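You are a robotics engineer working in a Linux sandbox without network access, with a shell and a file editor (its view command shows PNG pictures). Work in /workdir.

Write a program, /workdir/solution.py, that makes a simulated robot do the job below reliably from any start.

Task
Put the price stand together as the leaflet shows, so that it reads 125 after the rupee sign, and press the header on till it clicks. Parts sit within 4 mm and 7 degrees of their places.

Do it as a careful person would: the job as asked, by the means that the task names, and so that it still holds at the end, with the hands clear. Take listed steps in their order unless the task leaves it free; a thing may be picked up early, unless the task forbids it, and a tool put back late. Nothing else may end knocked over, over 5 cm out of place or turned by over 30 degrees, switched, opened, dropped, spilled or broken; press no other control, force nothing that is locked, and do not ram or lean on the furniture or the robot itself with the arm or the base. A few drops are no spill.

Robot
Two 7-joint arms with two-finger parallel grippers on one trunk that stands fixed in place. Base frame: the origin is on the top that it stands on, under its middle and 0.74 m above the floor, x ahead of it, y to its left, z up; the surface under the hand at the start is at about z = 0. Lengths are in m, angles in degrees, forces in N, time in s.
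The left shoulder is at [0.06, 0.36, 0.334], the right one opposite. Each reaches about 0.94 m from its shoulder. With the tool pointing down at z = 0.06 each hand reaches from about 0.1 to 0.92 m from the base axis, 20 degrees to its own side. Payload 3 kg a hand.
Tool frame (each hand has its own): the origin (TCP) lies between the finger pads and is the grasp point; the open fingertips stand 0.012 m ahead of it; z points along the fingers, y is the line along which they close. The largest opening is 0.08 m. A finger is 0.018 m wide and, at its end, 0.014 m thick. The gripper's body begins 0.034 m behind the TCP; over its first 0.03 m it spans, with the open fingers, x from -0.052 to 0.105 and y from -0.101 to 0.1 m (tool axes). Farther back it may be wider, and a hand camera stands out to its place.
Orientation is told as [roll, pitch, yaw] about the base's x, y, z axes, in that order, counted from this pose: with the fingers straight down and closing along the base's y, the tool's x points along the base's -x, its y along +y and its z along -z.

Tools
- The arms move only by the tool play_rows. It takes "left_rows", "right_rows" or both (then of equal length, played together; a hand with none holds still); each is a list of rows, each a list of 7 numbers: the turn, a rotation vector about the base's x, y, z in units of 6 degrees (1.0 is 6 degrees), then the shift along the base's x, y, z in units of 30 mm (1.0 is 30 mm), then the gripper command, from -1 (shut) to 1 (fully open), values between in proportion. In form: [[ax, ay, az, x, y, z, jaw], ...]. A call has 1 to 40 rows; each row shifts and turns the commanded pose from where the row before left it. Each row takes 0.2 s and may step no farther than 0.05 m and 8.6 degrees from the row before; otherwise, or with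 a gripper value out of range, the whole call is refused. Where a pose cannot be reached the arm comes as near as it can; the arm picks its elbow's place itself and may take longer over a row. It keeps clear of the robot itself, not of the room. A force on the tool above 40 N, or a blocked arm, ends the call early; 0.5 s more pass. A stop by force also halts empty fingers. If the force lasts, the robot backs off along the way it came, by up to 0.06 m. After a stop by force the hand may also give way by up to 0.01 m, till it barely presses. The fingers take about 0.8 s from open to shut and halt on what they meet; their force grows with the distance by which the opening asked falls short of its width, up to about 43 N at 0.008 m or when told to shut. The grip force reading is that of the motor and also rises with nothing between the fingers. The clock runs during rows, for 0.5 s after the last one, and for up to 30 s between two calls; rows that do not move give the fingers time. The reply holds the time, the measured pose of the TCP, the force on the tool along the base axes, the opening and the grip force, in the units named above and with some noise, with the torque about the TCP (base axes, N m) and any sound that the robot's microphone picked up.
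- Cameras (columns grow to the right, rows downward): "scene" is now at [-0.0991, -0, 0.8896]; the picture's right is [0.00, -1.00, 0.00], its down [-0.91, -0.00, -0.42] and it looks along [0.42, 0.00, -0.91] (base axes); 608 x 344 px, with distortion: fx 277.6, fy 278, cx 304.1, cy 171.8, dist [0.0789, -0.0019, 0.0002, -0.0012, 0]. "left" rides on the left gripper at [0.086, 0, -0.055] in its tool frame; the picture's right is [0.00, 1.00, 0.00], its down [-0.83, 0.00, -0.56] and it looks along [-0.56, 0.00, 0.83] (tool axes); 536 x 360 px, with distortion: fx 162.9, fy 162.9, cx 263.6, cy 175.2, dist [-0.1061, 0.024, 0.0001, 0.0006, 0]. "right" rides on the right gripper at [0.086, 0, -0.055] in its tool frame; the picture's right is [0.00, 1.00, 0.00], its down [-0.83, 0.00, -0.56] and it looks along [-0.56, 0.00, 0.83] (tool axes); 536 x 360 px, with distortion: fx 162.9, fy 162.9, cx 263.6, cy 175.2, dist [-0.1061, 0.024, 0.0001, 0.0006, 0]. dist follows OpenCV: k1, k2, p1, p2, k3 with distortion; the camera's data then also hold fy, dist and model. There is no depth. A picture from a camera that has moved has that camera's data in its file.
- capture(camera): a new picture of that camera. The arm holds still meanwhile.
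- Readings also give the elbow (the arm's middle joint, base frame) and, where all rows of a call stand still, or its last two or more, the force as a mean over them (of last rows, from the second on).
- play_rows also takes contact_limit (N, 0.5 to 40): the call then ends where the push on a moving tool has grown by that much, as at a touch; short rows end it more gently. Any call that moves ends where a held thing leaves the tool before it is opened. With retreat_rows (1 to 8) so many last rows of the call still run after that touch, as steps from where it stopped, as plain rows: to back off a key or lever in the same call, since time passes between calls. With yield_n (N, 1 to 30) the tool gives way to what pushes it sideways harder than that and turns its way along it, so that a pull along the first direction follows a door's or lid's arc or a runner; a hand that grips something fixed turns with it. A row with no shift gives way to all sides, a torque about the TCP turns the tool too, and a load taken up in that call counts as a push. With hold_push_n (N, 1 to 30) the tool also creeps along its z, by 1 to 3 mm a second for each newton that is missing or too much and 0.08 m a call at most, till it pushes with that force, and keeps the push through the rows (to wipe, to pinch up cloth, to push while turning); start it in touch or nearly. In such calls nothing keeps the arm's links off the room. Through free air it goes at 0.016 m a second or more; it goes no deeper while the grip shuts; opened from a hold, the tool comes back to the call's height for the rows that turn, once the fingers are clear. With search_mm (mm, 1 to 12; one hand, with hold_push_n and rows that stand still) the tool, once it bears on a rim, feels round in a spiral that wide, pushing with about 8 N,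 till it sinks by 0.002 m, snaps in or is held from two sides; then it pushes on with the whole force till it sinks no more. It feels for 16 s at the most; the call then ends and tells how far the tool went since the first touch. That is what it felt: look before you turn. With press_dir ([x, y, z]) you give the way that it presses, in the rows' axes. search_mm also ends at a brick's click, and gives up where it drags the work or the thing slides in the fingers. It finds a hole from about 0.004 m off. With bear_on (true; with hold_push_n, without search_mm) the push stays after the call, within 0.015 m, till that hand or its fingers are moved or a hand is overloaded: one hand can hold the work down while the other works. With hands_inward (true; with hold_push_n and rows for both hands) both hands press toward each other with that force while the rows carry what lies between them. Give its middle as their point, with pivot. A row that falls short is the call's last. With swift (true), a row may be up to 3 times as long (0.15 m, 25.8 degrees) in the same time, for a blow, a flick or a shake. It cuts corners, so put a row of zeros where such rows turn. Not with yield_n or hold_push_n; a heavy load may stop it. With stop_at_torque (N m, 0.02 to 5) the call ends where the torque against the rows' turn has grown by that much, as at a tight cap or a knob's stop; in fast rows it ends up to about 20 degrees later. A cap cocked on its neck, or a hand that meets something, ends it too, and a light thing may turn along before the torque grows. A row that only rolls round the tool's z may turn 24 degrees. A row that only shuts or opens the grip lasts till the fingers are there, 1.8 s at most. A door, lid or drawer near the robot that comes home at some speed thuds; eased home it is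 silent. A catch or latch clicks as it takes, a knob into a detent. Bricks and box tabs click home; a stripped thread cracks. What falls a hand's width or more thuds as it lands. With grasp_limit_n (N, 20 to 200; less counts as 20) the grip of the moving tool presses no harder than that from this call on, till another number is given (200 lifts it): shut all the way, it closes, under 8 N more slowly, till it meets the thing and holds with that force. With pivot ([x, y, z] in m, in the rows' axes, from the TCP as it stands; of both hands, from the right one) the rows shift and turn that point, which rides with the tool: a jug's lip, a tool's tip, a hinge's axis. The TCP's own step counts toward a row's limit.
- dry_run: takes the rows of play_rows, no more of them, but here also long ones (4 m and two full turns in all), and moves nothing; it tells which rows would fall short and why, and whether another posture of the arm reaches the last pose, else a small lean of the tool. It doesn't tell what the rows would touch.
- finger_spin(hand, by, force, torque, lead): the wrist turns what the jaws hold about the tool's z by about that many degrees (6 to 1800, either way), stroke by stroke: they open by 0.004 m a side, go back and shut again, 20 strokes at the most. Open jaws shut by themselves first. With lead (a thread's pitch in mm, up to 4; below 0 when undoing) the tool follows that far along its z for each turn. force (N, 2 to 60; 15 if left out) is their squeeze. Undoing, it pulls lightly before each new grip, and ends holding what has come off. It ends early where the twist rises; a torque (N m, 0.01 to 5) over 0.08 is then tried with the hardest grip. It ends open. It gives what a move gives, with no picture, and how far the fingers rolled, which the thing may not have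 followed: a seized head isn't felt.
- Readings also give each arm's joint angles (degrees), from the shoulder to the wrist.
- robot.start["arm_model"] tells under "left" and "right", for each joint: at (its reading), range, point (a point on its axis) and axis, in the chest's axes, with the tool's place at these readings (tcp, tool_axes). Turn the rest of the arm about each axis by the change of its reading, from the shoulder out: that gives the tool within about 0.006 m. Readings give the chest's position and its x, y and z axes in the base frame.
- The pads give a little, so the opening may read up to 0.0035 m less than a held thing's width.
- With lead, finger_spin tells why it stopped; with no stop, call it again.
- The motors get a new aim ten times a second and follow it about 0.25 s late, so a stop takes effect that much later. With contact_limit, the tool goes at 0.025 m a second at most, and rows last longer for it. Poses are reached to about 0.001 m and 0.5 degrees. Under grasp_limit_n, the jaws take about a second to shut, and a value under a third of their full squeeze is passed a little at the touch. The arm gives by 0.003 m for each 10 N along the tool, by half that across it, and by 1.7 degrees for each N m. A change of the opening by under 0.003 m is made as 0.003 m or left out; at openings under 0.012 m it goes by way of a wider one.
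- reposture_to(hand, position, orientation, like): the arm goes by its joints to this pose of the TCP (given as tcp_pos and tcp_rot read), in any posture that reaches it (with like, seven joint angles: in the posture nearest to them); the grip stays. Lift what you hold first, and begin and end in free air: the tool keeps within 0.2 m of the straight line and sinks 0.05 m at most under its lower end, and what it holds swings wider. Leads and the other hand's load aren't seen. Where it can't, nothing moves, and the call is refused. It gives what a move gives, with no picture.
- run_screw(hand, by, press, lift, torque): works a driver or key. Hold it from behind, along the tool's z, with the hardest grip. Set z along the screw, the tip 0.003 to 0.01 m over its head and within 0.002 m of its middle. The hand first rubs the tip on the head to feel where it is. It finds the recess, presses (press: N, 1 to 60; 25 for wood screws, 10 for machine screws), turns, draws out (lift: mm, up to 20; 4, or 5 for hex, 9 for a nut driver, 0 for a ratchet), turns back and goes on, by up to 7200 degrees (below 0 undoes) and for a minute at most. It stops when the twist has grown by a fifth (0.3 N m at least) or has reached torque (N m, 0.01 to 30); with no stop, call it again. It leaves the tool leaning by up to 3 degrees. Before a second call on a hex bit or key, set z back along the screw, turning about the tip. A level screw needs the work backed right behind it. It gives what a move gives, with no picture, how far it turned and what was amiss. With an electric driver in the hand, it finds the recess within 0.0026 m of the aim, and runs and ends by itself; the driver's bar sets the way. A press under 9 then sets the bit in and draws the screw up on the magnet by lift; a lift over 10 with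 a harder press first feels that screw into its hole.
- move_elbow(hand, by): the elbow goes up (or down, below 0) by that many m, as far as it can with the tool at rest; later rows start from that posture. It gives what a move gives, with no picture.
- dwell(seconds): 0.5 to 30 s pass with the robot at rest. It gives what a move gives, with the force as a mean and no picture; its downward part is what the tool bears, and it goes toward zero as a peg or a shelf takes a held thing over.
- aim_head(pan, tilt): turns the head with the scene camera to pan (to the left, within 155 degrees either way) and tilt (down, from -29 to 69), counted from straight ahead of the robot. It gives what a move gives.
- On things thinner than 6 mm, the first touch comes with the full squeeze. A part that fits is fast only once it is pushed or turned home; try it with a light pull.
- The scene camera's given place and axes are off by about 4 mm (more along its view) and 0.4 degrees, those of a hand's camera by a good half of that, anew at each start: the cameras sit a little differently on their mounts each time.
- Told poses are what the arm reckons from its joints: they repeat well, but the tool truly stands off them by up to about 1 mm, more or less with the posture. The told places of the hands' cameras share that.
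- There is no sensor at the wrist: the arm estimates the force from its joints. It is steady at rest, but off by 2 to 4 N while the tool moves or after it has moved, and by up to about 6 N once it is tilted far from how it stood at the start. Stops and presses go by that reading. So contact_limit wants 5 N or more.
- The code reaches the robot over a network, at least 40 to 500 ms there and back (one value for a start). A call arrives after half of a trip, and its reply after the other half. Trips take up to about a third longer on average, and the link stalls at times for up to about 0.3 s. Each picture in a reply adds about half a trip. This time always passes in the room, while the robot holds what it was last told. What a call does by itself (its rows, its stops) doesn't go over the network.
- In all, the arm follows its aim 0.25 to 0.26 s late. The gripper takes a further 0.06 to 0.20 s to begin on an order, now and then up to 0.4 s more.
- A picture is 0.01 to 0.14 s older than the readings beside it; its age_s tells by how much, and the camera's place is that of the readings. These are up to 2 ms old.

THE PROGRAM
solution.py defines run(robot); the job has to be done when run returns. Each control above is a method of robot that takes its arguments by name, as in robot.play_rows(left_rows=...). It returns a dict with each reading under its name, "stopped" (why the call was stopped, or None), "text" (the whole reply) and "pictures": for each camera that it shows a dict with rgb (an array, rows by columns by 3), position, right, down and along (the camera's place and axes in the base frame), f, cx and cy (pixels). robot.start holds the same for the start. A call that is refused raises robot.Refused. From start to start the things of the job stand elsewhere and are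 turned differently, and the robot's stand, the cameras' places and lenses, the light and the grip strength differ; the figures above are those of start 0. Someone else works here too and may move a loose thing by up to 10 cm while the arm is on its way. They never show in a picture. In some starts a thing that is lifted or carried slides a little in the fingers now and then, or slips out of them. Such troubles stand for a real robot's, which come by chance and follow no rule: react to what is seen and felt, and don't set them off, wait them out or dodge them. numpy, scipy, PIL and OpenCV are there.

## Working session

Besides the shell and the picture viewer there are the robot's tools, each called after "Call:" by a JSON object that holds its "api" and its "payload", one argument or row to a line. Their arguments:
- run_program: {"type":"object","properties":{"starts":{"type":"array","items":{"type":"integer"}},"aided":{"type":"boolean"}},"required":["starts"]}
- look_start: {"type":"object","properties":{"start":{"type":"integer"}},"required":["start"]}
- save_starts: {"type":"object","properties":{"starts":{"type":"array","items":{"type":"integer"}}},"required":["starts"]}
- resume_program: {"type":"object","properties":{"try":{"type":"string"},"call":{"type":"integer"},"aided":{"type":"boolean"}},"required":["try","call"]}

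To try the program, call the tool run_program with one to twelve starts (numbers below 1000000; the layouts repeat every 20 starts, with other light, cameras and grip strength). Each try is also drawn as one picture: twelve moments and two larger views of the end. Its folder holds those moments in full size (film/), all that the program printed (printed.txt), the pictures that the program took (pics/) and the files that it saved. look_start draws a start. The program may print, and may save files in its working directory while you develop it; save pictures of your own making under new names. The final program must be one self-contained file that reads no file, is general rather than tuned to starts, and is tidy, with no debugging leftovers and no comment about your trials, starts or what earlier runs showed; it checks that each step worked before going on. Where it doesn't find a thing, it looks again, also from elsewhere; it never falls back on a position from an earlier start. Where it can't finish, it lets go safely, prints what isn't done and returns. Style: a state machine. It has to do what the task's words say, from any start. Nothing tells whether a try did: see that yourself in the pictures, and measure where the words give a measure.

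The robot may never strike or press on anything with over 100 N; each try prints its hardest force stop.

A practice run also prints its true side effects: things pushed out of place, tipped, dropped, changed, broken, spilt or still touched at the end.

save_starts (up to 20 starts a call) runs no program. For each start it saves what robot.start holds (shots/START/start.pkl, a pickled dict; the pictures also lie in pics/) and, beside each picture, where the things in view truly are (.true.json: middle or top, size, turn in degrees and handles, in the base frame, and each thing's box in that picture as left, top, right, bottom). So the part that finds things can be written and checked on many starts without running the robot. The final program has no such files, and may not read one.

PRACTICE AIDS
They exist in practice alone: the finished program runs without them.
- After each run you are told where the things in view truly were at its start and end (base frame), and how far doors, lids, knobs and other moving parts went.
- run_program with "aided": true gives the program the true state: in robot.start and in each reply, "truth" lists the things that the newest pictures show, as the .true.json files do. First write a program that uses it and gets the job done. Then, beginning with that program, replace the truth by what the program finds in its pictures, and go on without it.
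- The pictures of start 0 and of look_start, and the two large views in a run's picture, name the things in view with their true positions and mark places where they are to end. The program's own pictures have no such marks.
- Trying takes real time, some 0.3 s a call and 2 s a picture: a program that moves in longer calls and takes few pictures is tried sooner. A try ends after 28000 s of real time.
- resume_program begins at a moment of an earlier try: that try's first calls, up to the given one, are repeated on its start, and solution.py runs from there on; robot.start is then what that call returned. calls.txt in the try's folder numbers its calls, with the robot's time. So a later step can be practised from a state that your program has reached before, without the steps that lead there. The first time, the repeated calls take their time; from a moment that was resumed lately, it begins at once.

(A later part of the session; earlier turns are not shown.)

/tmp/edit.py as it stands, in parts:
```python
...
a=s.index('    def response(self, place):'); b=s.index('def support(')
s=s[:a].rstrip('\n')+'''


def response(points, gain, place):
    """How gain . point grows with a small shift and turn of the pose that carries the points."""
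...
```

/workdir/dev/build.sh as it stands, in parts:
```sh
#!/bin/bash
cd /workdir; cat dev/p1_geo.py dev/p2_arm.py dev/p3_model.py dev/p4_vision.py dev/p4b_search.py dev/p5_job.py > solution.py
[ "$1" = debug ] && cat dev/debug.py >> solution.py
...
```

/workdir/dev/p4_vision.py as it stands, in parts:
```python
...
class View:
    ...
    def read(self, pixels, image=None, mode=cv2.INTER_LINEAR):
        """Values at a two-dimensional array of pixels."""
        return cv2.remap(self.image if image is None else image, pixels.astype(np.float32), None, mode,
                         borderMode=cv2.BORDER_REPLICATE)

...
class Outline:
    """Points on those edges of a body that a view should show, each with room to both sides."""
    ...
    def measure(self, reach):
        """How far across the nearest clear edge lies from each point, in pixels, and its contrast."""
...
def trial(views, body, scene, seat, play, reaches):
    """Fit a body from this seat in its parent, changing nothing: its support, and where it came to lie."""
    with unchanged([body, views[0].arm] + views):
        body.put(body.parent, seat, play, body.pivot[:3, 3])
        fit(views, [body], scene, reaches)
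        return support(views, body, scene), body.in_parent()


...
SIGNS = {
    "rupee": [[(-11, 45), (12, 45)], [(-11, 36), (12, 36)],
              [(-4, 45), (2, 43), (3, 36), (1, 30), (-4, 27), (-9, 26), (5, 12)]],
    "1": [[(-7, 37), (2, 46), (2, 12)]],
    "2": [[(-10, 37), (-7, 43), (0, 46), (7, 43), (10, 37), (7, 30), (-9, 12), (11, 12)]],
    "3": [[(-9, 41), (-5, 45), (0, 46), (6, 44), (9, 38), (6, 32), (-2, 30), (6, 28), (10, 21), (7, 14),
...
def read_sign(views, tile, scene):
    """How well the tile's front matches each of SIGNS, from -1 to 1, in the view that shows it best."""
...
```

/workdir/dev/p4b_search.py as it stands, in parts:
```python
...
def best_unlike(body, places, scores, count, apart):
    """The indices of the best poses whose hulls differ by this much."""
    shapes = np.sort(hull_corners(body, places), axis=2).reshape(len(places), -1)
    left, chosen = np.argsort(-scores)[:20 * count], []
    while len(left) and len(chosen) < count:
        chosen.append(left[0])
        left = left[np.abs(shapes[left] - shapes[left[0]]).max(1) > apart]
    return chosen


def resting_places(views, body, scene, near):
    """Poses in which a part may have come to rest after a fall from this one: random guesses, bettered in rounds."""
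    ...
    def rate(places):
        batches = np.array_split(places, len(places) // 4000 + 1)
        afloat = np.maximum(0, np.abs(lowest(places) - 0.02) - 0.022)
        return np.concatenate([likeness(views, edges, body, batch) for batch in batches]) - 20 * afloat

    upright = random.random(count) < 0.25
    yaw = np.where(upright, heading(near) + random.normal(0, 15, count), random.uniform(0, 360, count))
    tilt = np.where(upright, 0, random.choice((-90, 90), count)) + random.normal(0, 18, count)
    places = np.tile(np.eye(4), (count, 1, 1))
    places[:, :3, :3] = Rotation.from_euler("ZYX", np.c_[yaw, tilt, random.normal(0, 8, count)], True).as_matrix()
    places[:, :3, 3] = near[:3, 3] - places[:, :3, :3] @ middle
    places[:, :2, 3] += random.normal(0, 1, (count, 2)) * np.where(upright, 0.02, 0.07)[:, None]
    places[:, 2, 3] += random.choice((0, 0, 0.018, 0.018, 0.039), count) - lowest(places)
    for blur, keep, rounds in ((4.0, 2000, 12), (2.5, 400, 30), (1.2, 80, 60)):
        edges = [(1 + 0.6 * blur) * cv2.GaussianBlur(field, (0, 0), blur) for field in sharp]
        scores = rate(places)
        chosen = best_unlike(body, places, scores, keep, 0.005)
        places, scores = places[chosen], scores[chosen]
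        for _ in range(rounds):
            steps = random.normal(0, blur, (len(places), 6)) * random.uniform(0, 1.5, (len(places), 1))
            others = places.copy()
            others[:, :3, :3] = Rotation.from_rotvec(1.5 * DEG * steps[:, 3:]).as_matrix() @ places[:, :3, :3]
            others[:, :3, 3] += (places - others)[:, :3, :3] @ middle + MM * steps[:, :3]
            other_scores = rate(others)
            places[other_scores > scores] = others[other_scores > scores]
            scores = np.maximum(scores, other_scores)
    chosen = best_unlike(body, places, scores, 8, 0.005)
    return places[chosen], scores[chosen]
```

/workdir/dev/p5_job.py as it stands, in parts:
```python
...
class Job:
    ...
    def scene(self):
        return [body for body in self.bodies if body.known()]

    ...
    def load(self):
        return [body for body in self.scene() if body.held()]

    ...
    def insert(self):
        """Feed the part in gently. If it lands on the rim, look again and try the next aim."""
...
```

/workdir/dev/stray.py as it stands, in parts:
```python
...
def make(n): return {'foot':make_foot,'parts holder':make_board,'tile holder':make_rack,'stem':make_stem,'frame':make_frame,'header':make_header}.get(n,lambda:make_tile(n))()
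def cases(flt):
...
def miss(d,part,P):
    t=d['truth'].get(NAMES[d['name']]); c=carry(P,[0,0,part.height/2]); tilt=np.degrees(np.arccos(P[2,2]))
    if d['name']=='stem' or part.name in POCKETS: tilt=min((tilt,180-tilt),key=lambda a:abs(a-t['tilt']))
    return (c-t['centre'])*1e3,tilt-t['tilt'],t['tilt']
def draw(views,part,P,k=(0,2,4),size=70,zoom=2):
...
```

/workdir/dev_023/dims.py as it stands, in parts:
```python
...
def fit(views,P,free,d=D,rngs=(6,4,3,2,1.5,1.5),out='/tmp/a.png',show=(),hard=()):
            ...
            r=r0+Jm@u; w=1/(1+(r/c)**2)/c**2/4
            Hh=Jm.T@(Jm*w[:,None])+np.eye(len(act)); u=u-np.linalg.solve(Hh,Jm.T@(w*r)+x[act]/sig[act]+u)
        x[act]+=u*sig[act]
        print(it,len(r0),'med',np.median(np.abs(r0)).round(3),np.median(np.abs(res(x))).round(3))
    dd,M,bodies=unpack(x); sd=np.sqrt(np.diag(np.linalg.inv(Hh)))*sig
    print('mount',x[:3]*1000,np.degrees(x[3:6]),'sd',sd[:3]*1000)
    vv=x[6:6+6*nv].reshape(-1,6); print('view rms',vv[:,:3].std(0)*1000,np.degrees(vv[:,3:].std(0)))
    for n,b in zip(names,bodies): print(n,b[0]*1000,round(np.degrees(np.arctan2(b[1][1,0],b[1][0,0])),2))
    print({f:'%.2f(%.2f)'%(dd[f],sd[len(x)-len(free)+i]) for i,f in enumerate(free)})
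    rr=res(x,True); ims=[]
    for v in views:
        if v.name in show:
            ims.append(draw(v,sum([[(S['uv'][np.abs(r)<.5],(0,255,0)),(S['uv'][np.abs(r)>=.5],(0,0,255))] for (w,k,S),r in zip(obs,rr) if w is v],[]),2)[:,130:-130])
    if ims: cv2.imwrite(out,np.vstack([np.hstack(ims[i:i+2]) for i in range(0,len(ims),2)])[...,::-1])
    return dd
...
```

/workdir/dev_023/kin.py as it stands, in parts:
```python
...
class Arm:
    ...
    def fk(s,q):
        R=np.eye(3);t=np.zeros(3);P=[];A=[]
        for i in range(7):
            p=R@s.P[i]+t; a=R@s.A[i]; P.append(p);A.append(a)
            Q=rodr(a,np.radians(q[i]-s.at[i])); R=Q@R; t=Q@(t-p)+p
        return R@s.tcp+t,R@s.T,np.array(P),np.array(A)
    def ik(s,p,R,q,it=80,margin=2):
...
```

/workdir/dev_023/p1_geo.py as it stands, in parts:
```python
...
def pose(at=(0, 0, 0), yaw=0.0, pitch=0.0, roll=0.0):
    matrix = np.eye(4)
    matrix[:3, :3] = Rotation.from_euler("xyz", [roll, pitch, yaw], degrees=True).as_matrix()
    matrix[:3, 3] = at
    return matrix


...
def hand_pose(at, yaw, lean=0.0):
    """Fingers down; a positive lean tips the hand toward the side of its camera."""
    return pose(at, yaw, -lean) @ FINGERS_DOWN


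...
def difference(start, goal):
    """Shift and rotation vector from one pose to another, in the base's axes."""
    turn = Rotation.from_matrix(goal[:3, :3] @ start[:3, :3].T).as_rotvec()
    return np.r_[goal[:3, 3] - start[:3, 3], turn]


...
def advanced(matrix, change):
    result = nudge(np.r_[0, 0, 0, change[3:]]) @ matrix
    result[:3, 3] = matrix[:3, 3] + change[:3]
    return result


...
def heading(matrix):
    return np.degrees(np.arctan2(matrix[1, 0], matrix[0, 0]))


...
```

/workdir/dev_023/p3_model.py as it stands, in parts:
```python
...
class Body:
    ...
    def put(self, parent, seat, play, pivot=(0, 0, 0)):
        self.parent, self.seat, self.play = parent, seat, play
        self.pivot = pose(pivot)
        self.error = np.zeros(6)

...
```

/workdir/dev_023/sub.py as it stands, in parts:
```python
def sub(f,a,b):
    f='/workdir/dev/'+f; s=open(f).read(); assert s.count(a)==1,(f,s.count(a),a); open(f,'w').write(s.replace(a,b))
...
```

```bash
cd /workdir; cat dev/debug.py; cat dev/drop.py; cat dev/stray.py; cat dev/lg.sh dev/st.sh dev/sub.py
```

```text
# ======================= DEV ONLY =======================
import pickle, time, traceback, re as _re
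np.set_printoptions(precision=2, suppress=True, linewidth=200)
_NAMES={'foot':'price stand foot','stem':'square stem','frame':'price frame','header':'offer header','rupee':'rupee sign tile','1':'figure one tile','2':'figure two tile','5':'figure five tile','3':'figure three tile','7':'figure seven tile','parts holder':'parts holder','tile holder':'tile holder'}
U=np.array([1e3,1e3,1e3,57.3,57.3,57.3])
class _Rec:
    def __init__(s,robot):
        s._r=robot; s.start=robot.start; s.Refused=robot.Refused; s.calls=[]; s.truth={}; s.t=0; s.f=open('log.txt','w')
    def log(s,*a): print('%3d %6.1f'%(len(s.calls),s.t),*a,file=s.f,flush=True)
    def __getattr__(s,name):
        def call(**kw):
            try: r=getattr(s._r,name)(**kw)
            except s.Refused as e:
                s.calls.append((name,kw,'REFUSED '+str(e))); s.log('   REFUSED',name,e); raise
            s.calls.append((name,kw,r)); s.t=r.get('t',s.t)
            if name=='capture' and r.get('truth'):
                t=r['truth']; s.truth={x['name']:x for x in (t['things'] if isinstance(t,dict) else t)}
            extra=[l for l in r['text'].split('\n') if not _re.match(r'(t|left_[\w ]+|right_[\w ]+|chest [\w]+|head pan, tilt|truth):',l) and 'joints allow' not in l and not l.startswith('stops so far')]
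            extra=[l.replace('the force on the tool changed by as much as was asked','touch').split('; the commanded pose now lies')[0] for l in extra]
            if name=='dry_run':
                if 'every row' not in r['text']: s.log('   dry',_re.sub(r'; another.*|.*fall short: row [\d, ]*','',r['text'].replace('\n',' '))[:90])
            elif name!='capture' and ((r['stopped'] and 'contact_limit' not in kw) or any('touch' not in l for l in extra)): s.log('   !!',name,{k:v for k,v in kw.items() if 'rows' not in k},'STOP' if r['stopped'] else '',' | '.join(extra)[:260])
            return r
        return call
def _wrap(cls,name,after=None,before=None):
    f=getattr(cls,name)
    def g(self,*a,**k):
        if before: before(self,*a)
        r=f(self,*a,**k)
        if after: after(self,r,*a)
        return r
    g.__name__=name; setattr(cls,name,g)
def _off(job,b):
    t=job.robot.truth.get(_NAMES.get(b.name))
    if not t: return ''
    P=b.pose(); c=carry(P,[0,0,b.height/2])
    return 'T%s/%.1f/t%s'%(((c-t['centre'])*1e3).round(1),wrap(heading(P)-t['yaw']-90,90),t['tilt'])
def _track(job,r,*roots):
    sc=job.scene(); out=[]
    show=list(roots)+([job.part] if job.todo and job.todo[0] in job.parts else [])+([job.kind.carrier] if job.todo and job.foot in roots else [])
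    for b in dict.fromkeys(show):
        if b.known(): out.append('%s s%.2f %s %s'%(b.name[:6],support(job.views,b,sc),'' if b.parent is None else (b.error*U).round(1),_off(job,b)))
    job.robot.log('  track',r,len(job.views),' ; '.join(out))
    if _HOOK: _HOOK(job,roots)
_HOOK=None
_wrap(Job,'track',_track)
_wrap(Job,'home_in',lambda j,r,goal,tip,*a: j.robot.log('  home_in',r,(difference(goal@pose(tip),j.arm.pose@pose(tip))*U).round(2),'F',j.arm.force))
_wrap(Job,'push_down',lambda j,r,st,force: j.robot.log('  pushed',force,'h=%.2f'%(j.height_over_seat()*1e3),'over mouth %.2f'%((j.height_over_seat()-j.kind.depth)*1e3),'F',j.arm.force))
_fs=Job.follow_slide
def _follow(j):
    a=j.part.in_parent(); s=j.part.seat; _fs(j)
    if j.part.seat is not s: j.robot.log('  SLIDE',j.part.name,(difference(a,j.part.in_parent())*U).round(1),_off(j,j.part))
Job.follow_slide=_follow
_wrap(Job,'note_grip',lambda j,r: j.robot.log('  noted',(difference(j._g,j.gripped)*U).round(1),_off(j,j.part),'s%.2f'%support(j.views,j.part,j.scene())),before=lambda j: setattr(j,'_g',j.gripped))
_wrap(Job,'shift_thing',lambda j,r,root,shift: j.robot.log('  slide',root.name,(shift*1e3).round(),r,(j.slid[root]*1e3).round()))
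_wrap(Job,'outlook',lambda j,r,names: j.robot.log('  outlook',r) if len(names)>1 and not any(f.name=='rated_shifts' for f in traceback.extract_stack()) else None)
_su=support
def support(views,body,scene):
    r=_su(views,body,scene); f=traceback.extract_stack()[-2]
    if f.name in('check','take_hold'): views[0].arm.robot.log('  seen',f.name,body.name,'%.2f'%r,'z %.1f'%(body.seat[2,3]*1e3))
    return r
_tr=trial
def trial(views,body,scene,seat,play,reaches):
    r=_tr(views,body,scene,seat,play,reaches)
    if r[0]<0.8: views[0].arm.robot.log('  trial',body.name,'%.2f'%r[0],(r[1][:3,3]*1e3).round(1))
    return r
_wrap(Arm,'grip',lambda a,r,w: a.robot.log('  grip',round(w,3),a.width,'F',a.force))
_wrap(Job,'first_in_reach',lambda j,r,b,*a: j.robot.log('  plan',j.arm.side[0],b.name,r and 'c%.1f o%d y%d l%d %d>%d'%(r.cost,r.grip[1,3]*1e3,round(heading(r.grip@FINGERS_DOWN)),round(np.degrees(np.arcsin(-r.grip[2,0]))),round(heading(r.turn_from)),round(heading(r.turn_to)))))
_rs=read_sign
def read_sign(views,tile,scene):
    m=_rs(views,tile,scene); views[0].arm.robot.log('  sign',list(SIGNS)[m.argmax()],np.sort(m)[-2:].round(2)); return m
def _diff(j):
    t=j.robot.truth
    try: T=lambda b:(carry(b.pose(),[0,0,b.height/2])-t[_NAMES[b.name]]['centre'])*1e3; d=T(j.part)-T(j.kind.carrier)
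    except KeyError: return '?'
    fw=-j.arm.pose[:3,0]*(1,1,0); fw/=norm(fw); return (np.array([fw,np.cross([0,0,1],fw),[0,0,1]])@d).round(1)
for _n in [n for n in 'begin swap_arms survey read_tiles choose make_room pick lost carry align insert press release check arrange back_off finish put_back give_up feel search regrip'.split() if hasattr(Job,n)]:
    def _b(j,*a,_n=_n):
        h=' h=%.1f F=%s w=%.1f'%(j.height_over_seat()*1e3,j.arm.force,j.arm.width*1e3) if j.load() and j.todo else ''
        j.robot.log(_n.upper(),j.todo[:1],j.arm.side[0],h,'D %s mount %s'%(_diff(j),(j.arm.mount_error*U).round(2)) if _n in('insert',) else '')
    _wrap(Job,_n,before=_b)
_run=run
def run(robot):
    rec=_Rec(robot); t0=time.time()
    try: _run(rec)
    except Exception:
        rec.log(traceback.format_exc()); print("CRASH",traceback.format_exc().splitlines()[-1][:80])
    finally:
        rec.log('END cpu %.0f'%(time.time()-t0))
        if type(robot).__name__!='Fake':
            for c in rec.calls:
                if isinstance(c[2],dict):
                    for p in c[2].get('pictures',{}).values(): p['rgb']=int(p['rgb'].sum())
            pickle.dump(dict(start=rec.start,calls=rec.calls),open('rec.pkl','wb'))

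# dev: let parts go and photograph where they land
def _collect(robot):
    j=Job(robot); rng=np.random.default_rng(int(abs(robot.start['pictures']['left']['rgb'].sum())))
    st=j.begin
    while st!=j.arrange: st=st()
    out=[]; j.arranged_for=j.foot.pose()
    tiles=list(rng.permutation(list(POCKETS))[:2]); big=list(rng.permutation(['frame','header']))
    for name in tiles+['stem']+big:
        try:
            j.todo=[name]; j.stuck_arms.clear()
            want='left' if name in POCKETS else 'right'
            if j.arm.side!=want: j.swap_arms()
            j.survey()
            plan=j.first_in_reach(j.part,j.kind,np.zeros(3))
            if not plan or not j.take_hold(j.part,j.kind,plan): continue
            j.arm.go(shifted(j.arm.pose,(0,0,0.025)),step=0.005)
            j.arm.go(shifted(j.arm.pose,(rng.uniform(0,.008),rng.uniform(-.003,.003),rng.uniform(.06,.18))))
            at=j.arm.pose[:3,3].copy(); j.arm.grip(0.08); home=j.part.pose(); j.part.put(None,None,ON_TABLE); j.rise()
            shots=[]
            for turn in (70,20,-30,-80,-130):
                yaw=j.arm.bearing(at)+j.arm.sign*turn
                tool=pose((*at[:2],0),yaw)@hand_pose((-0.03,0,0.22),0)
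                while j.base_room(tool)<0.14: tool=shifted(tool,(0.01,0,0))
                tool=j.clear_of(tool)
                if j.arm.strain(tool)>1: continue
                j.arm.go(tool); r=robot.capture(camera=j.arm.side); shots.append((r['pictures'][j.arm.side],j.arm.width))
            j.rise()
            out.append(dict(name=name,at=at,home=home,shots=shots,truth=dict(robot.truth),side=j.arm.side,mount=(j.arm.told_mount,j.arm.mount_error,j.arm.mount_doubt),
                scene={b.name:b.pose() for b in j.scene()}))
            t=robot.truth.get(_NAMES[name]); print(name,t and (t['centre'],t['tilt']),len(shots),end='; ')
        except (Bumped,Trouble,Slipped) as e:
            print(name,'X',repr(e)[:40]); j.arm.grip(0.08); j.arm.move(shifted(j.arm.pose,(0,0,0.05))); j.rise()
    pickle.dump(out,open('drops.pkl','wb')); 
    for c in robot.calls: c[2].pop('pictures',None) if isinstance(c[2],dict) else 0
_run=_collect
"""offline test of the search: stray.py [filter]"""
import sys,glob,pickle,time
exec(''.join(open(f'/workdir/dev/{f}.py').read() for f in('p1_geo','p2_arm','p3_model','p4_vision','p4b_search','p5_job')))
np.set_printoptions(precision=1,suppress=True,linewidth=200)
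NAMES={'stem':'square stem','frame':'price frame','header':'offer header','rupee':'rupee sign tile','1':'figure one tile','2':'figure two tile','5':'figure five tile'}
class A: pass
def make(n): return {'foot':make_foot,'parts holder':make_board,'tile holder':make_rack,'stem':make_stem,'frame':make_frame,'header':make_header}.get(n,lambda:make_tile(n))()
def cases(flt):
    for f in sorted(glob.glob('/workdir/runs/*/drops.pkl')):
        earlier=[]
        for d in pickle.load(open(f,'rb')):
            tag=f.split('/')[-2][9:]+':'+d['name']
            if flt and not any(x in tag for x in flt): continue
            arm=A(); arm.told_mount,arm.mount_error,arm.mount_doubt=d['mount']; views=[]
            for p,w in d['shots']: arm.width=w; views.append(View(arm,p))
            scene=[]
            for n,P in d['scene'].items(): b=make(n); b.put(None,P,ON_TABLE); scene.append(b)
            yield tag,d,views,scene,earlier
def miss(d,part,P):
    t=d['truth'].get(NAMES[d['name']]); c=carry(P,[0,0,part.height/2]); tilt=np.degrees(np.arccos(P[2,2]))
    if d['name']=='stem' or part.name in POCKETS: tilt=min((tilt,180-tilt),key=lambda a:abs(a-t['tilt']))
    return (c-t['centre'])*1e3,tilt-t['tilt'],t['tilt']
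def draw(views,part,P,k=(0,2,4),size=70,zoom=2):
    out=[]
    for v in [views[min(i,len(views)-1)] for i in k]:
        c=v.project(carry(P,[0,0,part.height/2])); M=np.array([[zoom,0,zoom*(size-c[0])],[0,zoom,zoom*(size-c[1])]])
        im=cv2.warpAffine(np.clip(v.image*170,0,255).astype(np.uint8)[...,::-1],M,(2*size*zoom,)*2,flags=cv2.INTER_CUBIC)
        part.put(None,P,ON_TABLE)
        for p in Outline(v,part,[part],0.5).pixels: cv2.circle(im,tuple(np.round(M@np.r_[p,1]).astype(int)),0,(255,255,0))
        out.append(im)
    return np.hstack(out)
if __name__=='__main__':
    ims=[]
    for tag,d,views,scene,earlier in cases(sys.argv[1:]):
        part=make(d['name']); t=time.time(); near=pose(d['at'],heading(d['home']))
        sc=scene+earlier; P,S=resting_places(views,part,sc,near); t1=time.time()-t
        part.put(None,P[0],ASTRAY,(0,0,part.height/2)); R=[]
        for p,s in zip(P,S):
            for turn in ((0,180) if part.name=='frame' else (0,)):
                q,p2=trial(views,part,sc+[part],p@pose(yaw=turn),ASTRAY,(3,2,1.5,1.5)); e,dt,tilt=miss(d,part,p2)
                R.append((q,s,min(gap(part,p2,b,b.pose()) for b in sc)*1e3,norm(e),dt,p2,e))
        R.sort(key=lambda r:-r[0]-r[1]); P=[r[5] for r in R]; ok=[r[3]<4 and abs(r[4])<4 for r in R]
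        print('%-11s'%tag,'OK ' if ok[0] else 'BAD',R[0][6],'t%d'%tilt,' | '.join('%s q%.2f s%.2f g%.0f'%('+' if o else '-',*r[:3]) for r,o in list(zip(R,ok))[:5]),'%.0f/%.0fs'%(t1,time.time()-t),flush=True)
        if ok[0]: part.put(None,P[0],ON_TABLE); earlier.append(part)
        im=draw(views,make(d['name']),P[0],(0,3)); cv2.putText(im,tag,(3,14),0,.5,(0,255,0)); ims.append(im)
    while len(ims)%3: ims.append(ims[0]*0)
    cv2.imwrite('/tmp/a.png',np.vstack([np.hstack(ims[i:i+3]) for i in range(0,len(ims),3)]))
#!/bin/bash
# lg.sh RUN [grep pattern]
for d in /workdir/runs/*$1*; do echo "== $d"; sed '/Traceback/,$d' $d/log.txt | grep -E "${2:-.}" | sed 's/np.float64//; s/  */ /g' | cut -c1-${W:-210}; done
#!/bin/bash
# summary of a batch
cd /workdir; for d in runs/*$1*; do echo -n "${d#runs/}: "; grep INSERT $d/log.txt | sed "s/.*INSERT \['\([a-z0-9]*\)'\].*/\1/" | uniq -c | awk '{printf "%s:%s ", substr($2,1,2),$1}'; echo -n " slides $(grep -c SLIDE $d/log.txt) "; grep -E "LOST|BACK_OFF|GIVE_UP|Traceback" $d/log.txt | awk '{printf "| %s %s %s %s ", $1,$3,$4,$6}'; tail -1 $d/log.txt | awk '{print "t="$2}'; done
def sub(f,a,b):
    f='/workdir/dev/'+f; s=open(f).read(); assert s.count(a)==1,(f,s.count(a),a); open(f,'w').write(s.replace(a,b))
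def between(f,a,b,new):
    f='/workdir/dev/'+f; s=open(f).read(); i=s.index(a); j=s.index(b,i+1) if b else len(s); open(f,'w').write(s[:i]+new+s[j:])
```

```bash
cd /workdir; cat dev/kin.py | head -60; python - <<'E'
import pickle
s=pickle.load(open('shots/0/start.pkl','rb'))
for a in('left','right'): print(s['arm_model'][a]['range'], s['arm_model'][a]['at'])
E
python - <<'E'
exec(open('/workdir/dev/sub.py').read())
sub('p4b_search.py','''    left, chosen = np.argsort(-scores)[:20 * count], []''','''    left, chosen = np.argsort(-scores), []''')
sub('p4b_search.py','''    for blur, keep, rounds in ((4.0, 2000, 12), (2.5, 400, 30), (1.2, 80, 60)):
        edges = [(1 + 0.6 * blur) * cv2.GaussianBlur(field, (0, 0), blur) for field in sharp]
        scores = rate(places)
        chosen = best_unlike(body, places, scores, keep, 0.005)
        places, scores = places[chosen], scores[chosen]
''','''    for blur, rounds, keep in ((4.0, 12, 400), (2.5, 30, 80), (1.2, 60, 8)):
        edges = [(1 + 0.6 * blur) * cv2.GaussianBlur(field, (0, 0), blur) for field in sharp]
        scores = rate(places)
        chosen = np.argsort(-scores)[:2000]
        places, scores = places[chosen], scores[chosen]
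''')
sub('p4b_search.py','''    chosen = best_unlike(body, places, scores, 8, 0.005)
    return places[chosen], scores[chosen]''','''        chosen = best_unlike(body, places, scores, keep, 0.005)
        places, scores = places[chosen], scores[chosen]
    return places, scores''')
E
timeout 570 python dev/stray.py
```

```text
import numpy as np
from scipy.spatial.transform import Rotation as Rot
def rodr(a,t):
    K=np.array([[0,-a[2],a[1]],[a[2],0,-a[0]],[-a[1],a[0],0]])
    return np.eye(3)+np.sin(t)*K+(1-np.cos(t))*K@K
class Arm:
    def __init__(s,start,h):
        m=start['arm_model'][h]
        C=np.array(start['chest axes']).T; c=np.array(start['chest position'])
        s.at=np.array(m['at']); s.rng=np.array(m['range'])
        s.P=np.array(m['point'])@C.T+c; s.A=np.array(m['axis'])@C.T; s.A/=np.linalg.norm(s.A,axis=1)[:,None]
        s.tcp=C@np.array(m['tcp'])+c; s.T=Rot.from_matrix(C@np.array(m['tool_axes']).T).as_matrix()
    def fk(s,q):
        R=np.eye(3);t=np.zeros(3);P=[];A=[]
        for i in range(7):
            p=R@s.P[i]+t; a=R@s.A[i]; P.append(p);A.append(a)
            Q=rodr(a,np.radians(q[i]-s.at[i])); R=Q@R; t=Q@(t-p)+p
        return R@s.tcp+t,R@s.T,np.array(P),np.array(A)
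    def ik(s,p,R,q,it=80,margin=2):
        q=np.array(q,float)
        for k in range(it):
            x,X,P,A=s.fk(q)
            e=np.r_[p-x,0.3*Rot.from_matrix(R@X.T).as_rotvec()]
            if np.linalg.norm(e)<2e-4: return q,True
            J=np.vstack([np.cross(A,x-P).T,0.3*A.T])
            for _ in range(2):
                d=J.T@np.linalg.solve(J@J.T+1e-4*np.eye(6),e)
                bad=((q<=s.rng[:,0]+margin+1e-6)&(d<0))|((q>=s.rng[:,1]-margin-1e-6)&(d>0))
                if not bad.any(): break
                J[:,bad]=0
            d=np.degrees(d); d*=min(1,15/max(1e-9,np.abs(d).max()))
            q=np.clip(q+d,s.rng[:,0]+margin,s.rng[:,1]-margin)
        return q,False
[[-164.0, 164.0], [-99.0, 99.0], [-164.0, 164.0], [6.0, 174.0], [-164.0, 164.0], [-33.0, 179.0], [-209.0, 119.0]] [12.89, -7.03, 4.75, 136.56, 0.76, 50.45, 17.17]
[[-164.0, 164.0], [-99.0, 99.0], [-164.0, 164.0], [6.0, 174.0], [-164.0, 164.0], [-33.0, 179.0], [-209.0, 119.0]] [6.96, -3.91, 6.03, 121.5, 0.47, 62.46, 12.75]
140:1       OK  [-0.   0.1  0.3] t0 + q0.88 s0.97 g1 | - q0.92 s0.93 g-6 | + q0.86 s0.99 g-0 | - q0.92 s0.86 g-8 | - q0.90 s0.88 g-4 4/4s
140:5       OK  [ 0.6 -0.2 -1.8] t90 + q0.96 s1.11 g-0 | + q0.96 s1.10 g-0 | + q0.96 s1.09 g-0 | + q0.96 s1.08 g-0 | + q0.96 s1.07 g-0 4/5s
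140:stem    OK  [ 0.6  1.5 -1.5] t110 + q0.85 s0.56 g-4 | + q0.85 s0.55 g-3 | + q0.85 s0.54 g-3 | + q0.83 s0.54 g-3 | + q0.83 s0.53 g-4 4/4s
140:frame   OK  [0.6 1.3 0.3] t108 + q0.96 s0.95 g-2 | + q0.96 s0.94 g-2 | + q0.96 s0.94 g-2 | + q0.96 s0.94 g-3 | + q0.95 s0.93 g-3 6/15s
140:header  OK  [ 0.2  1.3 -0.1] t80 + q0.99 s1.10 g-6 | + q0.99 s1.10 g-6 | + q0.99 s1.09 g-6 | + q0.99 s1.10 g-6 | + q0.99 s1.09 g-6 6/8s
141:2       OK  [-0.1  0.9 -1.4] t90 + q0.96 s1.08 g-1 | + q0.96 s1.07 g-1 | + q0.96 s1.06 g-1 | + q0.96 s1.06 g-1 | + q0.96 s1.05 g-1 4/5s
141:rupee   OK  [-0.7  1.  -1.6] t90 + q0.96 s1.09 g4 | + q0.95 s1.10 g4 | + q0.96 s1.09 g4 | + q0.95 s1.08 g4 | + q0.95 s1.08 g4 4/4s
141:stem    OK  [-0.2 -1.6 -1.2] t16 + q0.83 s0.52 g-11 | + q0.82 s0.53 g-11 | + q0.82 s0.46 g-11 | + q0.82 s0.46 g-12 | + q0.80 s0.46 g-12 4/4s
141:frame   OK  [-0.5 -1.   0.5] t0 + q0.92 s0.88 g0 | + q0.93 s0.86 g-0 | + q0.92 s0.85 g-0 | + q0.90 s0.87 g-1 | + q0.93 s0.84 g-1 5/12s
141:header  OK  [-0.7 -1.4 -0.1] t72 + q0.98 s0.93 g-2 | + q0.98 s0.93 g-2 | + q0.98 s0.92 g-2 | - q0.83 s0.99 g-4 | - q0.83 s0.94 g-5 7/9s
144:1       OK  [-0.2  0.8 -0.2] t125 + q0.82 s0.93 g-2 | + q0.84 s0.90 g-2 | + q0.82 s0.91 g-2 | + q0.84 s0.89 g-2 | + q0.84 s0.89 g-2 4/5s
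144:rupee   BAD [-210.    -4.6  -21.6] t125 - q0.45 s0.87 g117 | - q0.41 s0.88 g107 | - q0.38 s0.88 g107 | - q0.36 s0.88 g109 | - q0.37 s0.86 g109 4/5s
144:stem    OK  [-1.1  0.3 -1.1] t111 + q0.91 s0.59 g-2 | + q0.90 s0.59 g-2 | + q0.90 s0.54 g-3 | + q0.90 s0.54 g-2 | - q0.65 s0.58 g-10 4/4s
144:header  OK  [-1.1 -0.1  0.2] t73 + q0.98 s0.93 g-1 | + q0.98 s0.93 g-1 | - q0.78 s0.97 g-3 | - q0.78 s0.94 g-3 | - q0.79 s0.93 g-3 6/8s
144:frame   OK  [-1.  -0.5  0. ] t90 + q0.97 s0.99 g-0 | + q0.97 s0.99 g-0 | + q0.97 s0.98 g-0 | + q0.97 s0.97 g-0 | + q0.97 s0.97 g-0 6/15s
151:5       OK  [-1.1  0.1 -1.5] t90 + q0.96 s1.18 g28 | + q0.96 s1.18 g28 | + q0.96 s1.16 g28 | + q0.96 s1.15 g28 | + q0.96 s1.15 g28 4/4s
151:1       OK  [-0.7 -0.6  0.4] t108 + q0.91 s1.02 g-3 | + q0.90 s1.02 g-3 | + q0.88 s1.03 g-4 | + q0.89 s1.01 g-4 | + q0.88 s1.01 g-4 3/4s
151:stem    OK  [-0.4 -0.2 -1.1] t111 + q0.93 s0.60 g-3 | + q0.91 s0.60 g-2 | + q0.92 s0.58 g-4 | + q0.92 s0.58 g-3 | + q0.91 s0.58 g-3 4/4s
151:frame   OK  [ 0.  -0.4 -0.4] t95 + q0.97 s1.00 g-1 | + q0.97 s1.00 g-1 | + q0.97 s0.98 g-1 | + q0.97 s0.96 g-1 | + q0.97 s0.95 g-1 6/17s
151:header  OK  [ 0.3  0.  -0.5] t80 + q0.96 s1.09 g-0 | + q0.96 s1.09 g0 | + q0.96 s1.09 g0 | + q0.97 s1.08 g0 | + q0.97 s1.08 g0 6/9s
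152:2       OK  [-0.3 -1.2 -1.1] t90 + q0.95 s0.96 g2 | + q0.95 s0.95 g2 | + q0.95 s0.93 g2 | + q0.95 s0.91 g2 | - q0.49 s0.95 g80 4/5s
152:5       BAD [-136.1 -140.6  -24. ] t15 - q0.35 s0.93 g56 | - q0.36 s0.91 g9 | - q0.37 s0.88 g57 | - q0.34 s0.90 g60 | - q0.32 s0.91 g73 4/4s
152:stem    OK  [-1.4  0.5 -1.7] t109 + q0.85 s0.55 g-3 | + q0.85 s0.54 g-3 | + q0.85 s0.55 g-3 | + q0.84 s0.54 g-3 | + q0.84 s0.54 g-3 4/4s
152:frame   OK  [-1.1  0.2 -0.1] t109 + q0.97 s0.95 g-3 | + q0.96 s0.94 g-3 | + q0.96 s0.94 g-3 | + q0.96 s0.93 g-3 | + q0.96 s0.92 g-3 6/16s
152:header  OK  [-0.8  0.   0.2] t80 + q0.98 s1.11 g-0 | + q0.98 s1.10 g-0 | + q0.98 s1.09 g-0 | + q0.98 s1.09 g-0 | + q0.98 s1.09 g-0 6/8s
157:5       OK  [-0.6  0.5 -0.6] t90 + q0.95 s1.17 g9 | + q0.96 s1.16 g9 | + q0.96 s1.15 g9 | + q0.95 s1.16 g9 | + q0.96 s1.14 g9 4/4s
157:1       OK  [-0.7  1.1  0. ] t90 + q0.92 s1.15 g124 | + q0.93 s1.11 g124 | + q0.87 s1.15 g126 | + q0.88 s1.12 g125 | + q0.93 s1.05 g123 3/4s
157:stem    OK  [-0.9 -0.6 -0.3] t17 + q0.74 s0.54 g-10 | + q0.73 s0.50 g-9 | + q0.75 s0.48 g-10 | + q0.73 s0.46 g-10 | + q0.70 s0.47 g-10 3/4s
157:frame   OK  [-1.1 -0.2 -0. ] t98 + q0.94 s1.05 g8 | + q0.94 s1.04 g8 | + q0.94 s1.03 g8 | + q0.94 s1.03 g8 | + q0.94 s1.02 g8 6/16s
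157:header  OK  [-2.  -0.6 -0.3] t80 + q0.95 s1.10 g-0 | + q0.96 s1.10 g-0 | + q0.96 s1.09 g-1 | + q0.95 s1.09 g-1 | + q0.95 s1.09 g-1 6/8s
```

```bash
cd /workdir; cat > /tmp/ho.py <<'E'
import pickle,sys
sys.path.insert(0,'/workdir/dev')
import kin
exec(open('/workdir/dev/p1_geo.py').read())
np.set_printoptions(precision=0,suppress=True,linewidth=200)
s=pickle.load(open('/workdir/shots/0/start.pkl','rb'))
for side,sign in(('left',1),('right',-1)):
    A=kin.Arm(s,side)
    for X,Y,Z in((0.36,0.08,0.40),(0.40,0.05,0.40)):
      for yaw in (-90,0,-180,90):
        q=[0,-36,0,140,0,65,0]; P=hand_pose((0.42,sign*0.36,0.38),0); q,ok=A.ik(P[:3,3],P[:3,:3],q)
        for y in np.linspace(0,yaw,10):
            P=hand_pose((0.42,sign*0.36,0.40),sign*y); q,ok=A.ik(P[:3,3],P[:3,:3],q)
        G=pose((X,sign*Y,Z),roll=-sign*90)@hand_pose((0,0,0),sign*yaw); d=difference(P,G); oks=[]
        for k in np.linspace(0,1,20):
            Q=advanced(P,d*k); q,ok=A.ik(Q[:3,3],Q[:3,:3],q); oks.append(ok)
        print(side,X,yaw,all(oks),q,'cam',G[:3,0].round(),'z',G[:3,2].round(),'elbow',A.fk(q)[2][3]*1e3)
E
python /tmp/ho.py; python - <<'E'
import json,glob
for n in (0,2,10,15,16):
    f=glob.glob(f'/workdir/shots/{n}/pics/*scene.true.json')[0]; t=json.load(open(f)); t=t['things'] if isinstance(t,dict) else t
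    print(n,[(x['name'][:8],x.get('centre') or x.get('top'),x.get('yaw')) for x in t if any(k in x['name'] for k in('leaf','holder','foot'))])
E
```

```text
left 0.36 -90 True [  76.  -53.  -50.  162.   85.   38. -134.] cam [-0.  0. -1.] z [ 0. -1. -0.] elbow [ 67. 587. 569.]
left 0.36 0 True [ 38. -34. -19. 163.  97.  66. -43.] cam [-1.  0.  0.] z [ 0. -1. -0.] elbow [-13. 450. 639.]
left 0.36 -180 True [  95.  -86.  -69.  169.   29.    5. -188.] cam [ 1.  0. -0.] z [ 0. -1. -0.] elbow [166. 664. 387.]
left 0.36 90 True [ 12. -33.   5. 163. 102.  79.  49.] cam [-0. -0.  1.] z [ 0. -1. -0.] elbow [-41. 375. 644.]
left 0.4 -90 True [  79.  -38.  -52.  154.   92.   46. -138.] cam [-0.  0. -1.] z [ 0. -1. -0.] elbow [ 95. 525. 614.]
left 0.4 0 True [ 38. -23. -16. 154. 101.  69. -45.] cam [-1.  0.  0.] z [ 0. -1. -0.] elbow [ 33. 411. 655.]
left 0.4 -180 True [ 106.  -83.  -72.  161.   31.    2. -192.] cam [ 1.  0. -0.] z [ 0. -1. -0.] elbow [220. 638. 395.]
left 0.4 90 True [ 12. -23.   8. 155. 105.  78.  47.] cam [-0. -0.  1.] z [ 0. -1. -0.] elbow [ 11. 358. 657.]
right 0.36 -90 True [  76.  -53.  -50.  162.   85.   37. -134.] cam [-0. -0. -1.] z [ 0.  1. -0.] elbow [  68. -588.  568.]
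right 0.36 0 True [ 38. -34. -19. 163.  97.  66. -43.] cam [-1.  0.  0.] z [ 0.  1. -0.] elbow [ -13. -451.  639.]
right 0.36 -180 True [  95.  -86.  -69.  169.   29.    4. -188.] cam [ 1. -0. -0.] z [ 0.  1. -0.] elbow [ 166. -664.  387.]
right 0.36 90 True [ 12. -33.   5. 163. 102.  79.  49.] cam [-0.  0.  1.] z [ 0.  1. -0.] elbow [ -41. -375.  644.]
right 0.4 -90 True [  80.  -38.  -52.  154.   92.   46. -138.] cam [-0. -0. -1.] z [ 0.  1. -0.] elbow [  96. -526.  613.]
right 0.4 0 True [ 38. -23. -16. 154. 101.  69. -45.] cam [-1.  0.  0.] z [ 0.  1. -0.] elbow [  33. -411.  655.]
right 0.4 -180 True [ 106.  -83.  -72.  161.   31.    2. -192.] cam [ 1. -0. -0.] z [ 0.  1. -0.] elbow [ 221. -638.  395.]
right 0.4 90 True [ 12. -23.   8. 155. 105.  78.  47.] cam [-0.  0.  1.] z [ 0.  1. -0.] elbow [  11. -358.  657.]
0 [('price st', [0.293, 0.029, 0.023], -23.0), ('price st', [0.502, 0.031, 0.133], -90.0), ('parts ho', [0.281, 0.277, 0.017], -83.0), ('tile hol', [0.269, -0.219, 0.02], -102.0)]
2 [('price st', [0.226, 0.0, 0.023], 168.0), ('price st', [0.473, -0.008, 0.133], -94.0), ('tile hol', [0.213, -0.209, 0.02], -91.0), ('parts ho', [0.232, 0.258, 0.017], -93.0)]
10 [('price st', [0.361, 0.108, 0.023], -120.0), ('price st', [0.58, 0.2, 0.133], -86.0), ('tile hol', [0.325, -0.107, 0.02], -92.0), ('parts ho', [0.332, 0.403, 0.017], -102.0)]
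15 [('price st', [0.198, 0.027, 0.023], -49.0), ('price st', [0.485, 0.057, 0.133], -97.0), ('parts ho', [0.226, 0.273, 0.017], -96.0), ('tile hol', [0.217, -0.206, 0.02], -88.0)]
16 [('price st', [0.309, -0.032, 0.023], -120.0), ('price st', [0.563, -0.04, 0.133], -91.0), ('tile hol', [0.328, -0.26, 0.02], -89.0), ('parts ho', [0.327, 0.232, 0.017], -75.0)]
```

```bash
cd /workdir; cat > /tmp/fr.py <<'E'
import sys; sys.argv=['x']; __name__='m'
exec(open('/workdir/dev/stray.py').read())
ims=[]
for tag,d,views,scene,earlier in cases(['frame']):
    part=make('frame'); near=pose(d['at'],heading(d['home']))
    P,S=resting_places(views,part,scene,near); part.put(None,P[0],ASTRAY,(0,0,part.height/2))
    out=[]
    for turn in (0,180):
        q,p2=trial(views,part,scene+[part],P[0]@pose(yaw=turn),ASTRAY,(3,2,1.5,1.5)); part.put(None,p2,ASTRAY,(0,0,part.height/2)); F=[]
        for v in views:
            o=Outline(v,part,scene+[part],1.0); m,c=o.measure(1.5); F.append(np.c_[(np.abs(m)<0.8),c][~o.bold])
        F=np.vstack(F); out.append('q%.2f up%.1f n%d '%(q,-p2[2,0],len(F))+' '.join('%.2f'%((F[:,0]>0)&(F[:,1]>t)).mean() for t in(0.015,0.025,0.04)))
        ims.append(draw(views,make('frame'),p2,(1,3),size=75))
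    print(tag,*out,sep=' | ')
cv2.imwrite('/tmp/a.png',np.vstack([np.hstack(ims[i:i+2]) for i in range(0,len(ims),2)]))
E
python /tmp/fr.py
```

```text
140:frame | q0.75 up-0.9 n147 0.83 0.82 0.82 | q0.96 up0.9 n289 0.56 0.56 0.56
141:frame | q0.92 up-0.0 n386 0.78 0.77 0.71 | q0.72 up-0.0 n309 0.48 0.39 0.31
144:frame | q0.97 up1.0 n298 0.75 0.75 0.74 | q0.81 up-1.0 n134 0.86 0.85 0.84
151:frame | q0.97 up1.0 n222 0.75 0.74 0.74 | q0.85 up-1.0 n120 0.89 0.89 0.89
152:frame | q0.97 up0.9 n264 0.67 0.67 0.67 | q0.65 up-0.9 n156 0.73 0.72 0.72
157:frame | q0.81 up-1.0 n130 0.80 0.80 0.80 | q0.94 up1.0 n195 0.74 0.74 0.74
```

View /tmp/a.png

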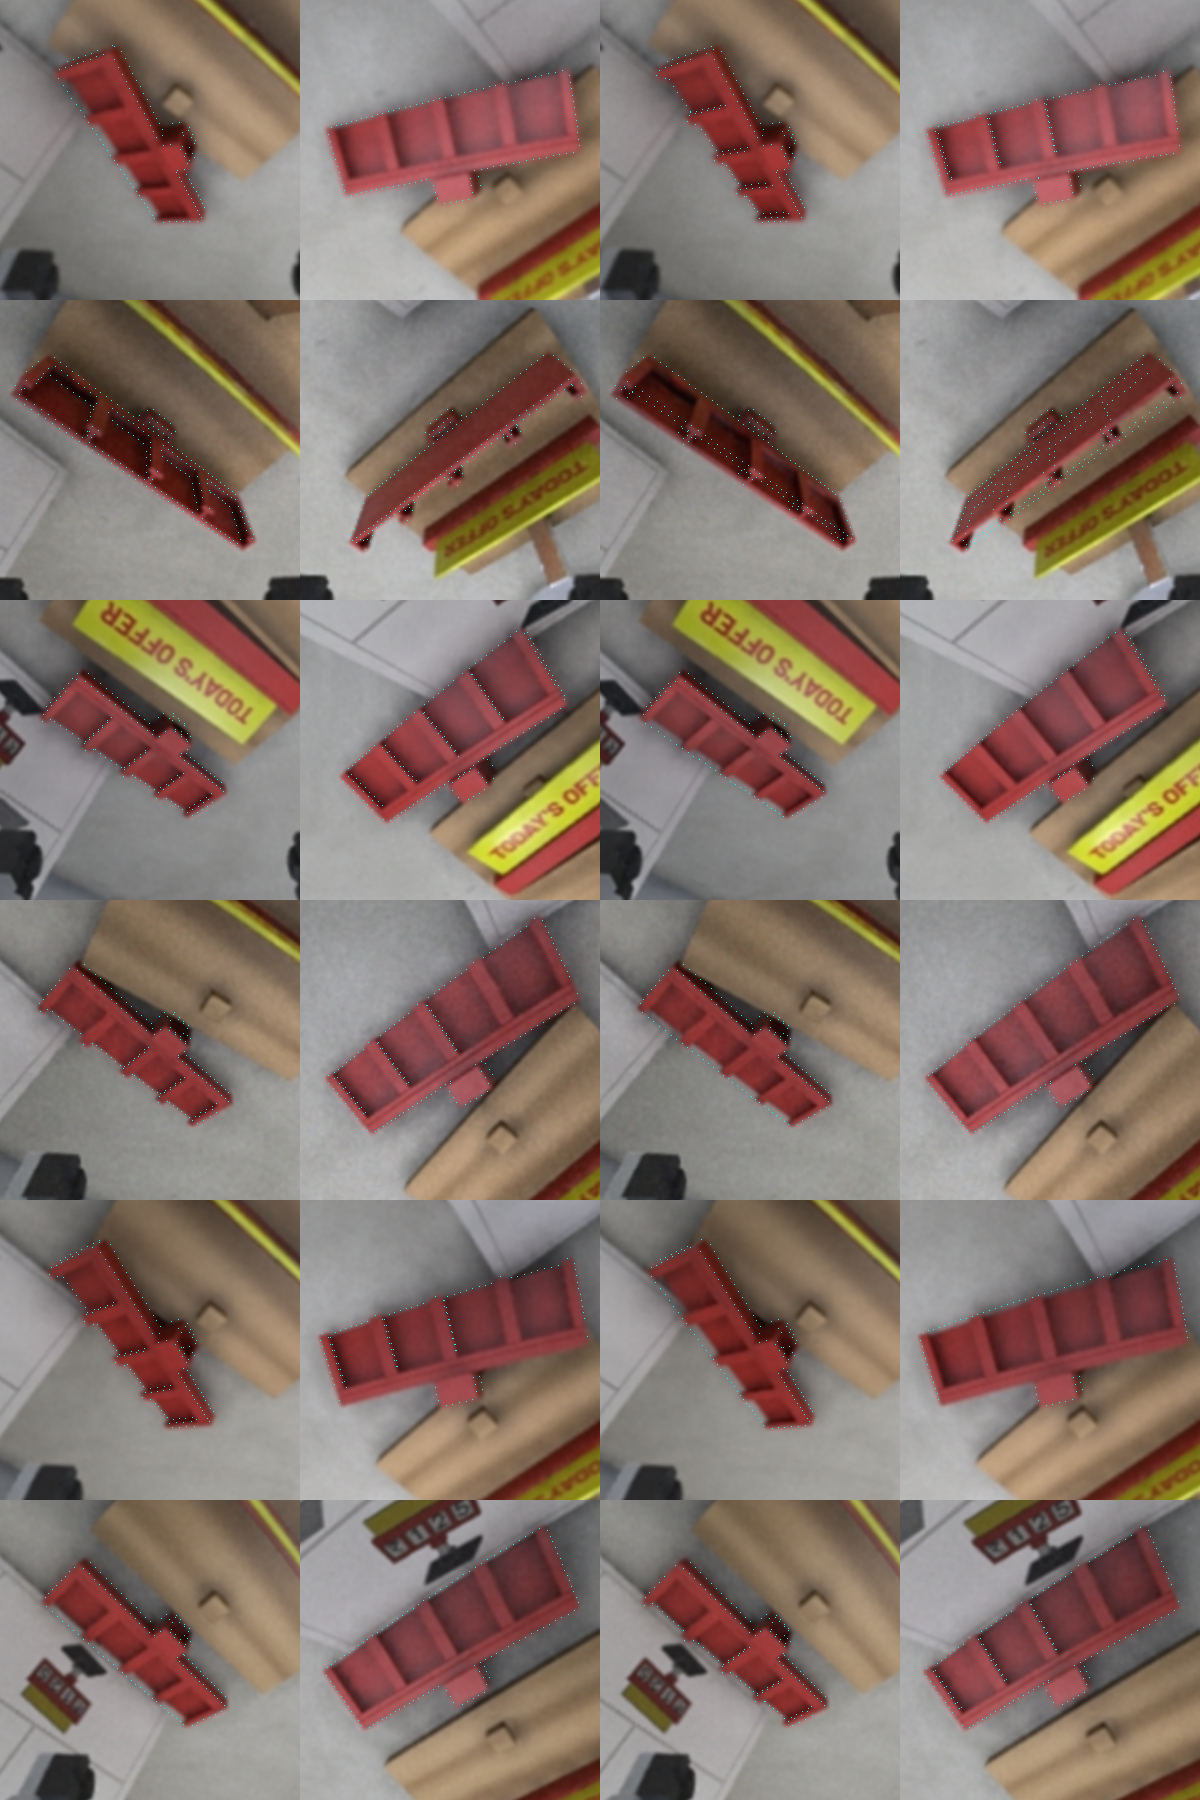

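```bash
cd /workdir; cat > /tmp/fr.py <<'E'
import sys; sys.argv=['x']; __name__='m'
exec(open('/workdir/dev/stray.py').read())
ims=[]
for tag,d,views,scene,earlier in cases([':1',':2',':5',':rupee']):
    part=make(d['name']); near=pose(d['at'],heading(d['home'])); sc=scene+earlier
    P,S=resting_places(views,part,sc,near); part.put(None,P[0],ASTRAY,(0,0,part.height/2))
    q,p=max((trial(views,part,sc+[part],p,ASTRAY,(3,2,1.5,1.5)) for p in P),key=lambda r:r[0])
    out=[]; mid=pose((0,0,part.height/2))
    for f in (pose(),pose(yaw=180),pose(roll=180),pose(pitch=180)):
        part.put(None,p@mid@f@inv(mid),ASTRAY); m=read_sign(views,part,sc+[part]); out.append('%.2f(%.2f)'%(m[list(SIGNS).index(d['name'])],m.max()))
    print(tag,'q%.2f'%q,miss(d,part,p)[0],'far %.0f'%(1e3*norm((p-near)[:2,3])),*out)
    if q>0.7: earlier.append(part)
    im=draw(views,make(d['name']),p,(0,2,4),size=33,zoom=3); cv2.putText(im,tag,(3,14),0,.5,(0,255,0)); ims.append(im)
cv2.imwrite('/tmp/a.png',np.vstack([np.hstack(ims[i:i+2]) for i in range(0,len(ims),2)]))
E
python /tmp/fr.py
```

```text
140:1 q0.92 [ 0.1  0.1 -8.2] far 1 0.78(0.78) -0.01(0.18) 0.69(0.69) 0.16(0.40)
140:5 q0.96 [ 0.6 -0.2 -1.8] far 111 0.00(0.00) 0.22(0.34) 0.00(0.00) 0.98(0.98)
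141:2 q0.96 [-0.1  0.9 -1.4] far 56 0.02(0.15) 0.00(0.00) 0.16(0.31) 0.00(0.00)
141:rupee q0.96 [-0.6  1.1 -1.4] far 122 0.00(0.00) 0.25(0.35) 0.00(0.00) 0.18(0.35)
144:1 q0.84 [-0.1  0.8 -0.3] far 18 0.43(0.64) 0.00(0.00) 0.34(0.34) 0.00(0.00)
144:rupee q0.39 [-203.6   -2.4  -14.4] far 216 0.56(0.56) 0.11(0.61) 0.57(0.57) 0.41(0.41)
151:5 q0.96 [-0.8  0.3 -0.7] far 141 0.00(0.00) 0.17(0.42) 0.00(0.00) 0.10(0.40)
151:1 q0.91 [-0.7 -0.6  0.4] far 11 0.00(0.00) 0.38(0.55) 0.00(0.00) 0.39(0.39)
152:2 q0.95 [-0.4 -1.1 -0.8] far 77 0.00(0.00) 0.96(0.96) 0.00(0.00) 0.40(0.40)
152:5 q0.47 [-146.6 -140.   -30.5] far 185 0.26(0.44) 0.28(0.41) 0.29(0.42) 0.09(0.39)
157:5 q0.96 [-0.6  0.6 -0.4] far 66 0.30(0.30) 0.00(0.00) 0.18(0.42) 0.00(0.00)
157:1 q0.93 [-0.7  1.1 -0.3] far 164 0.00(0.00) -0.21(-0.04) 0.00(0.00) -0.23(0.03)
```

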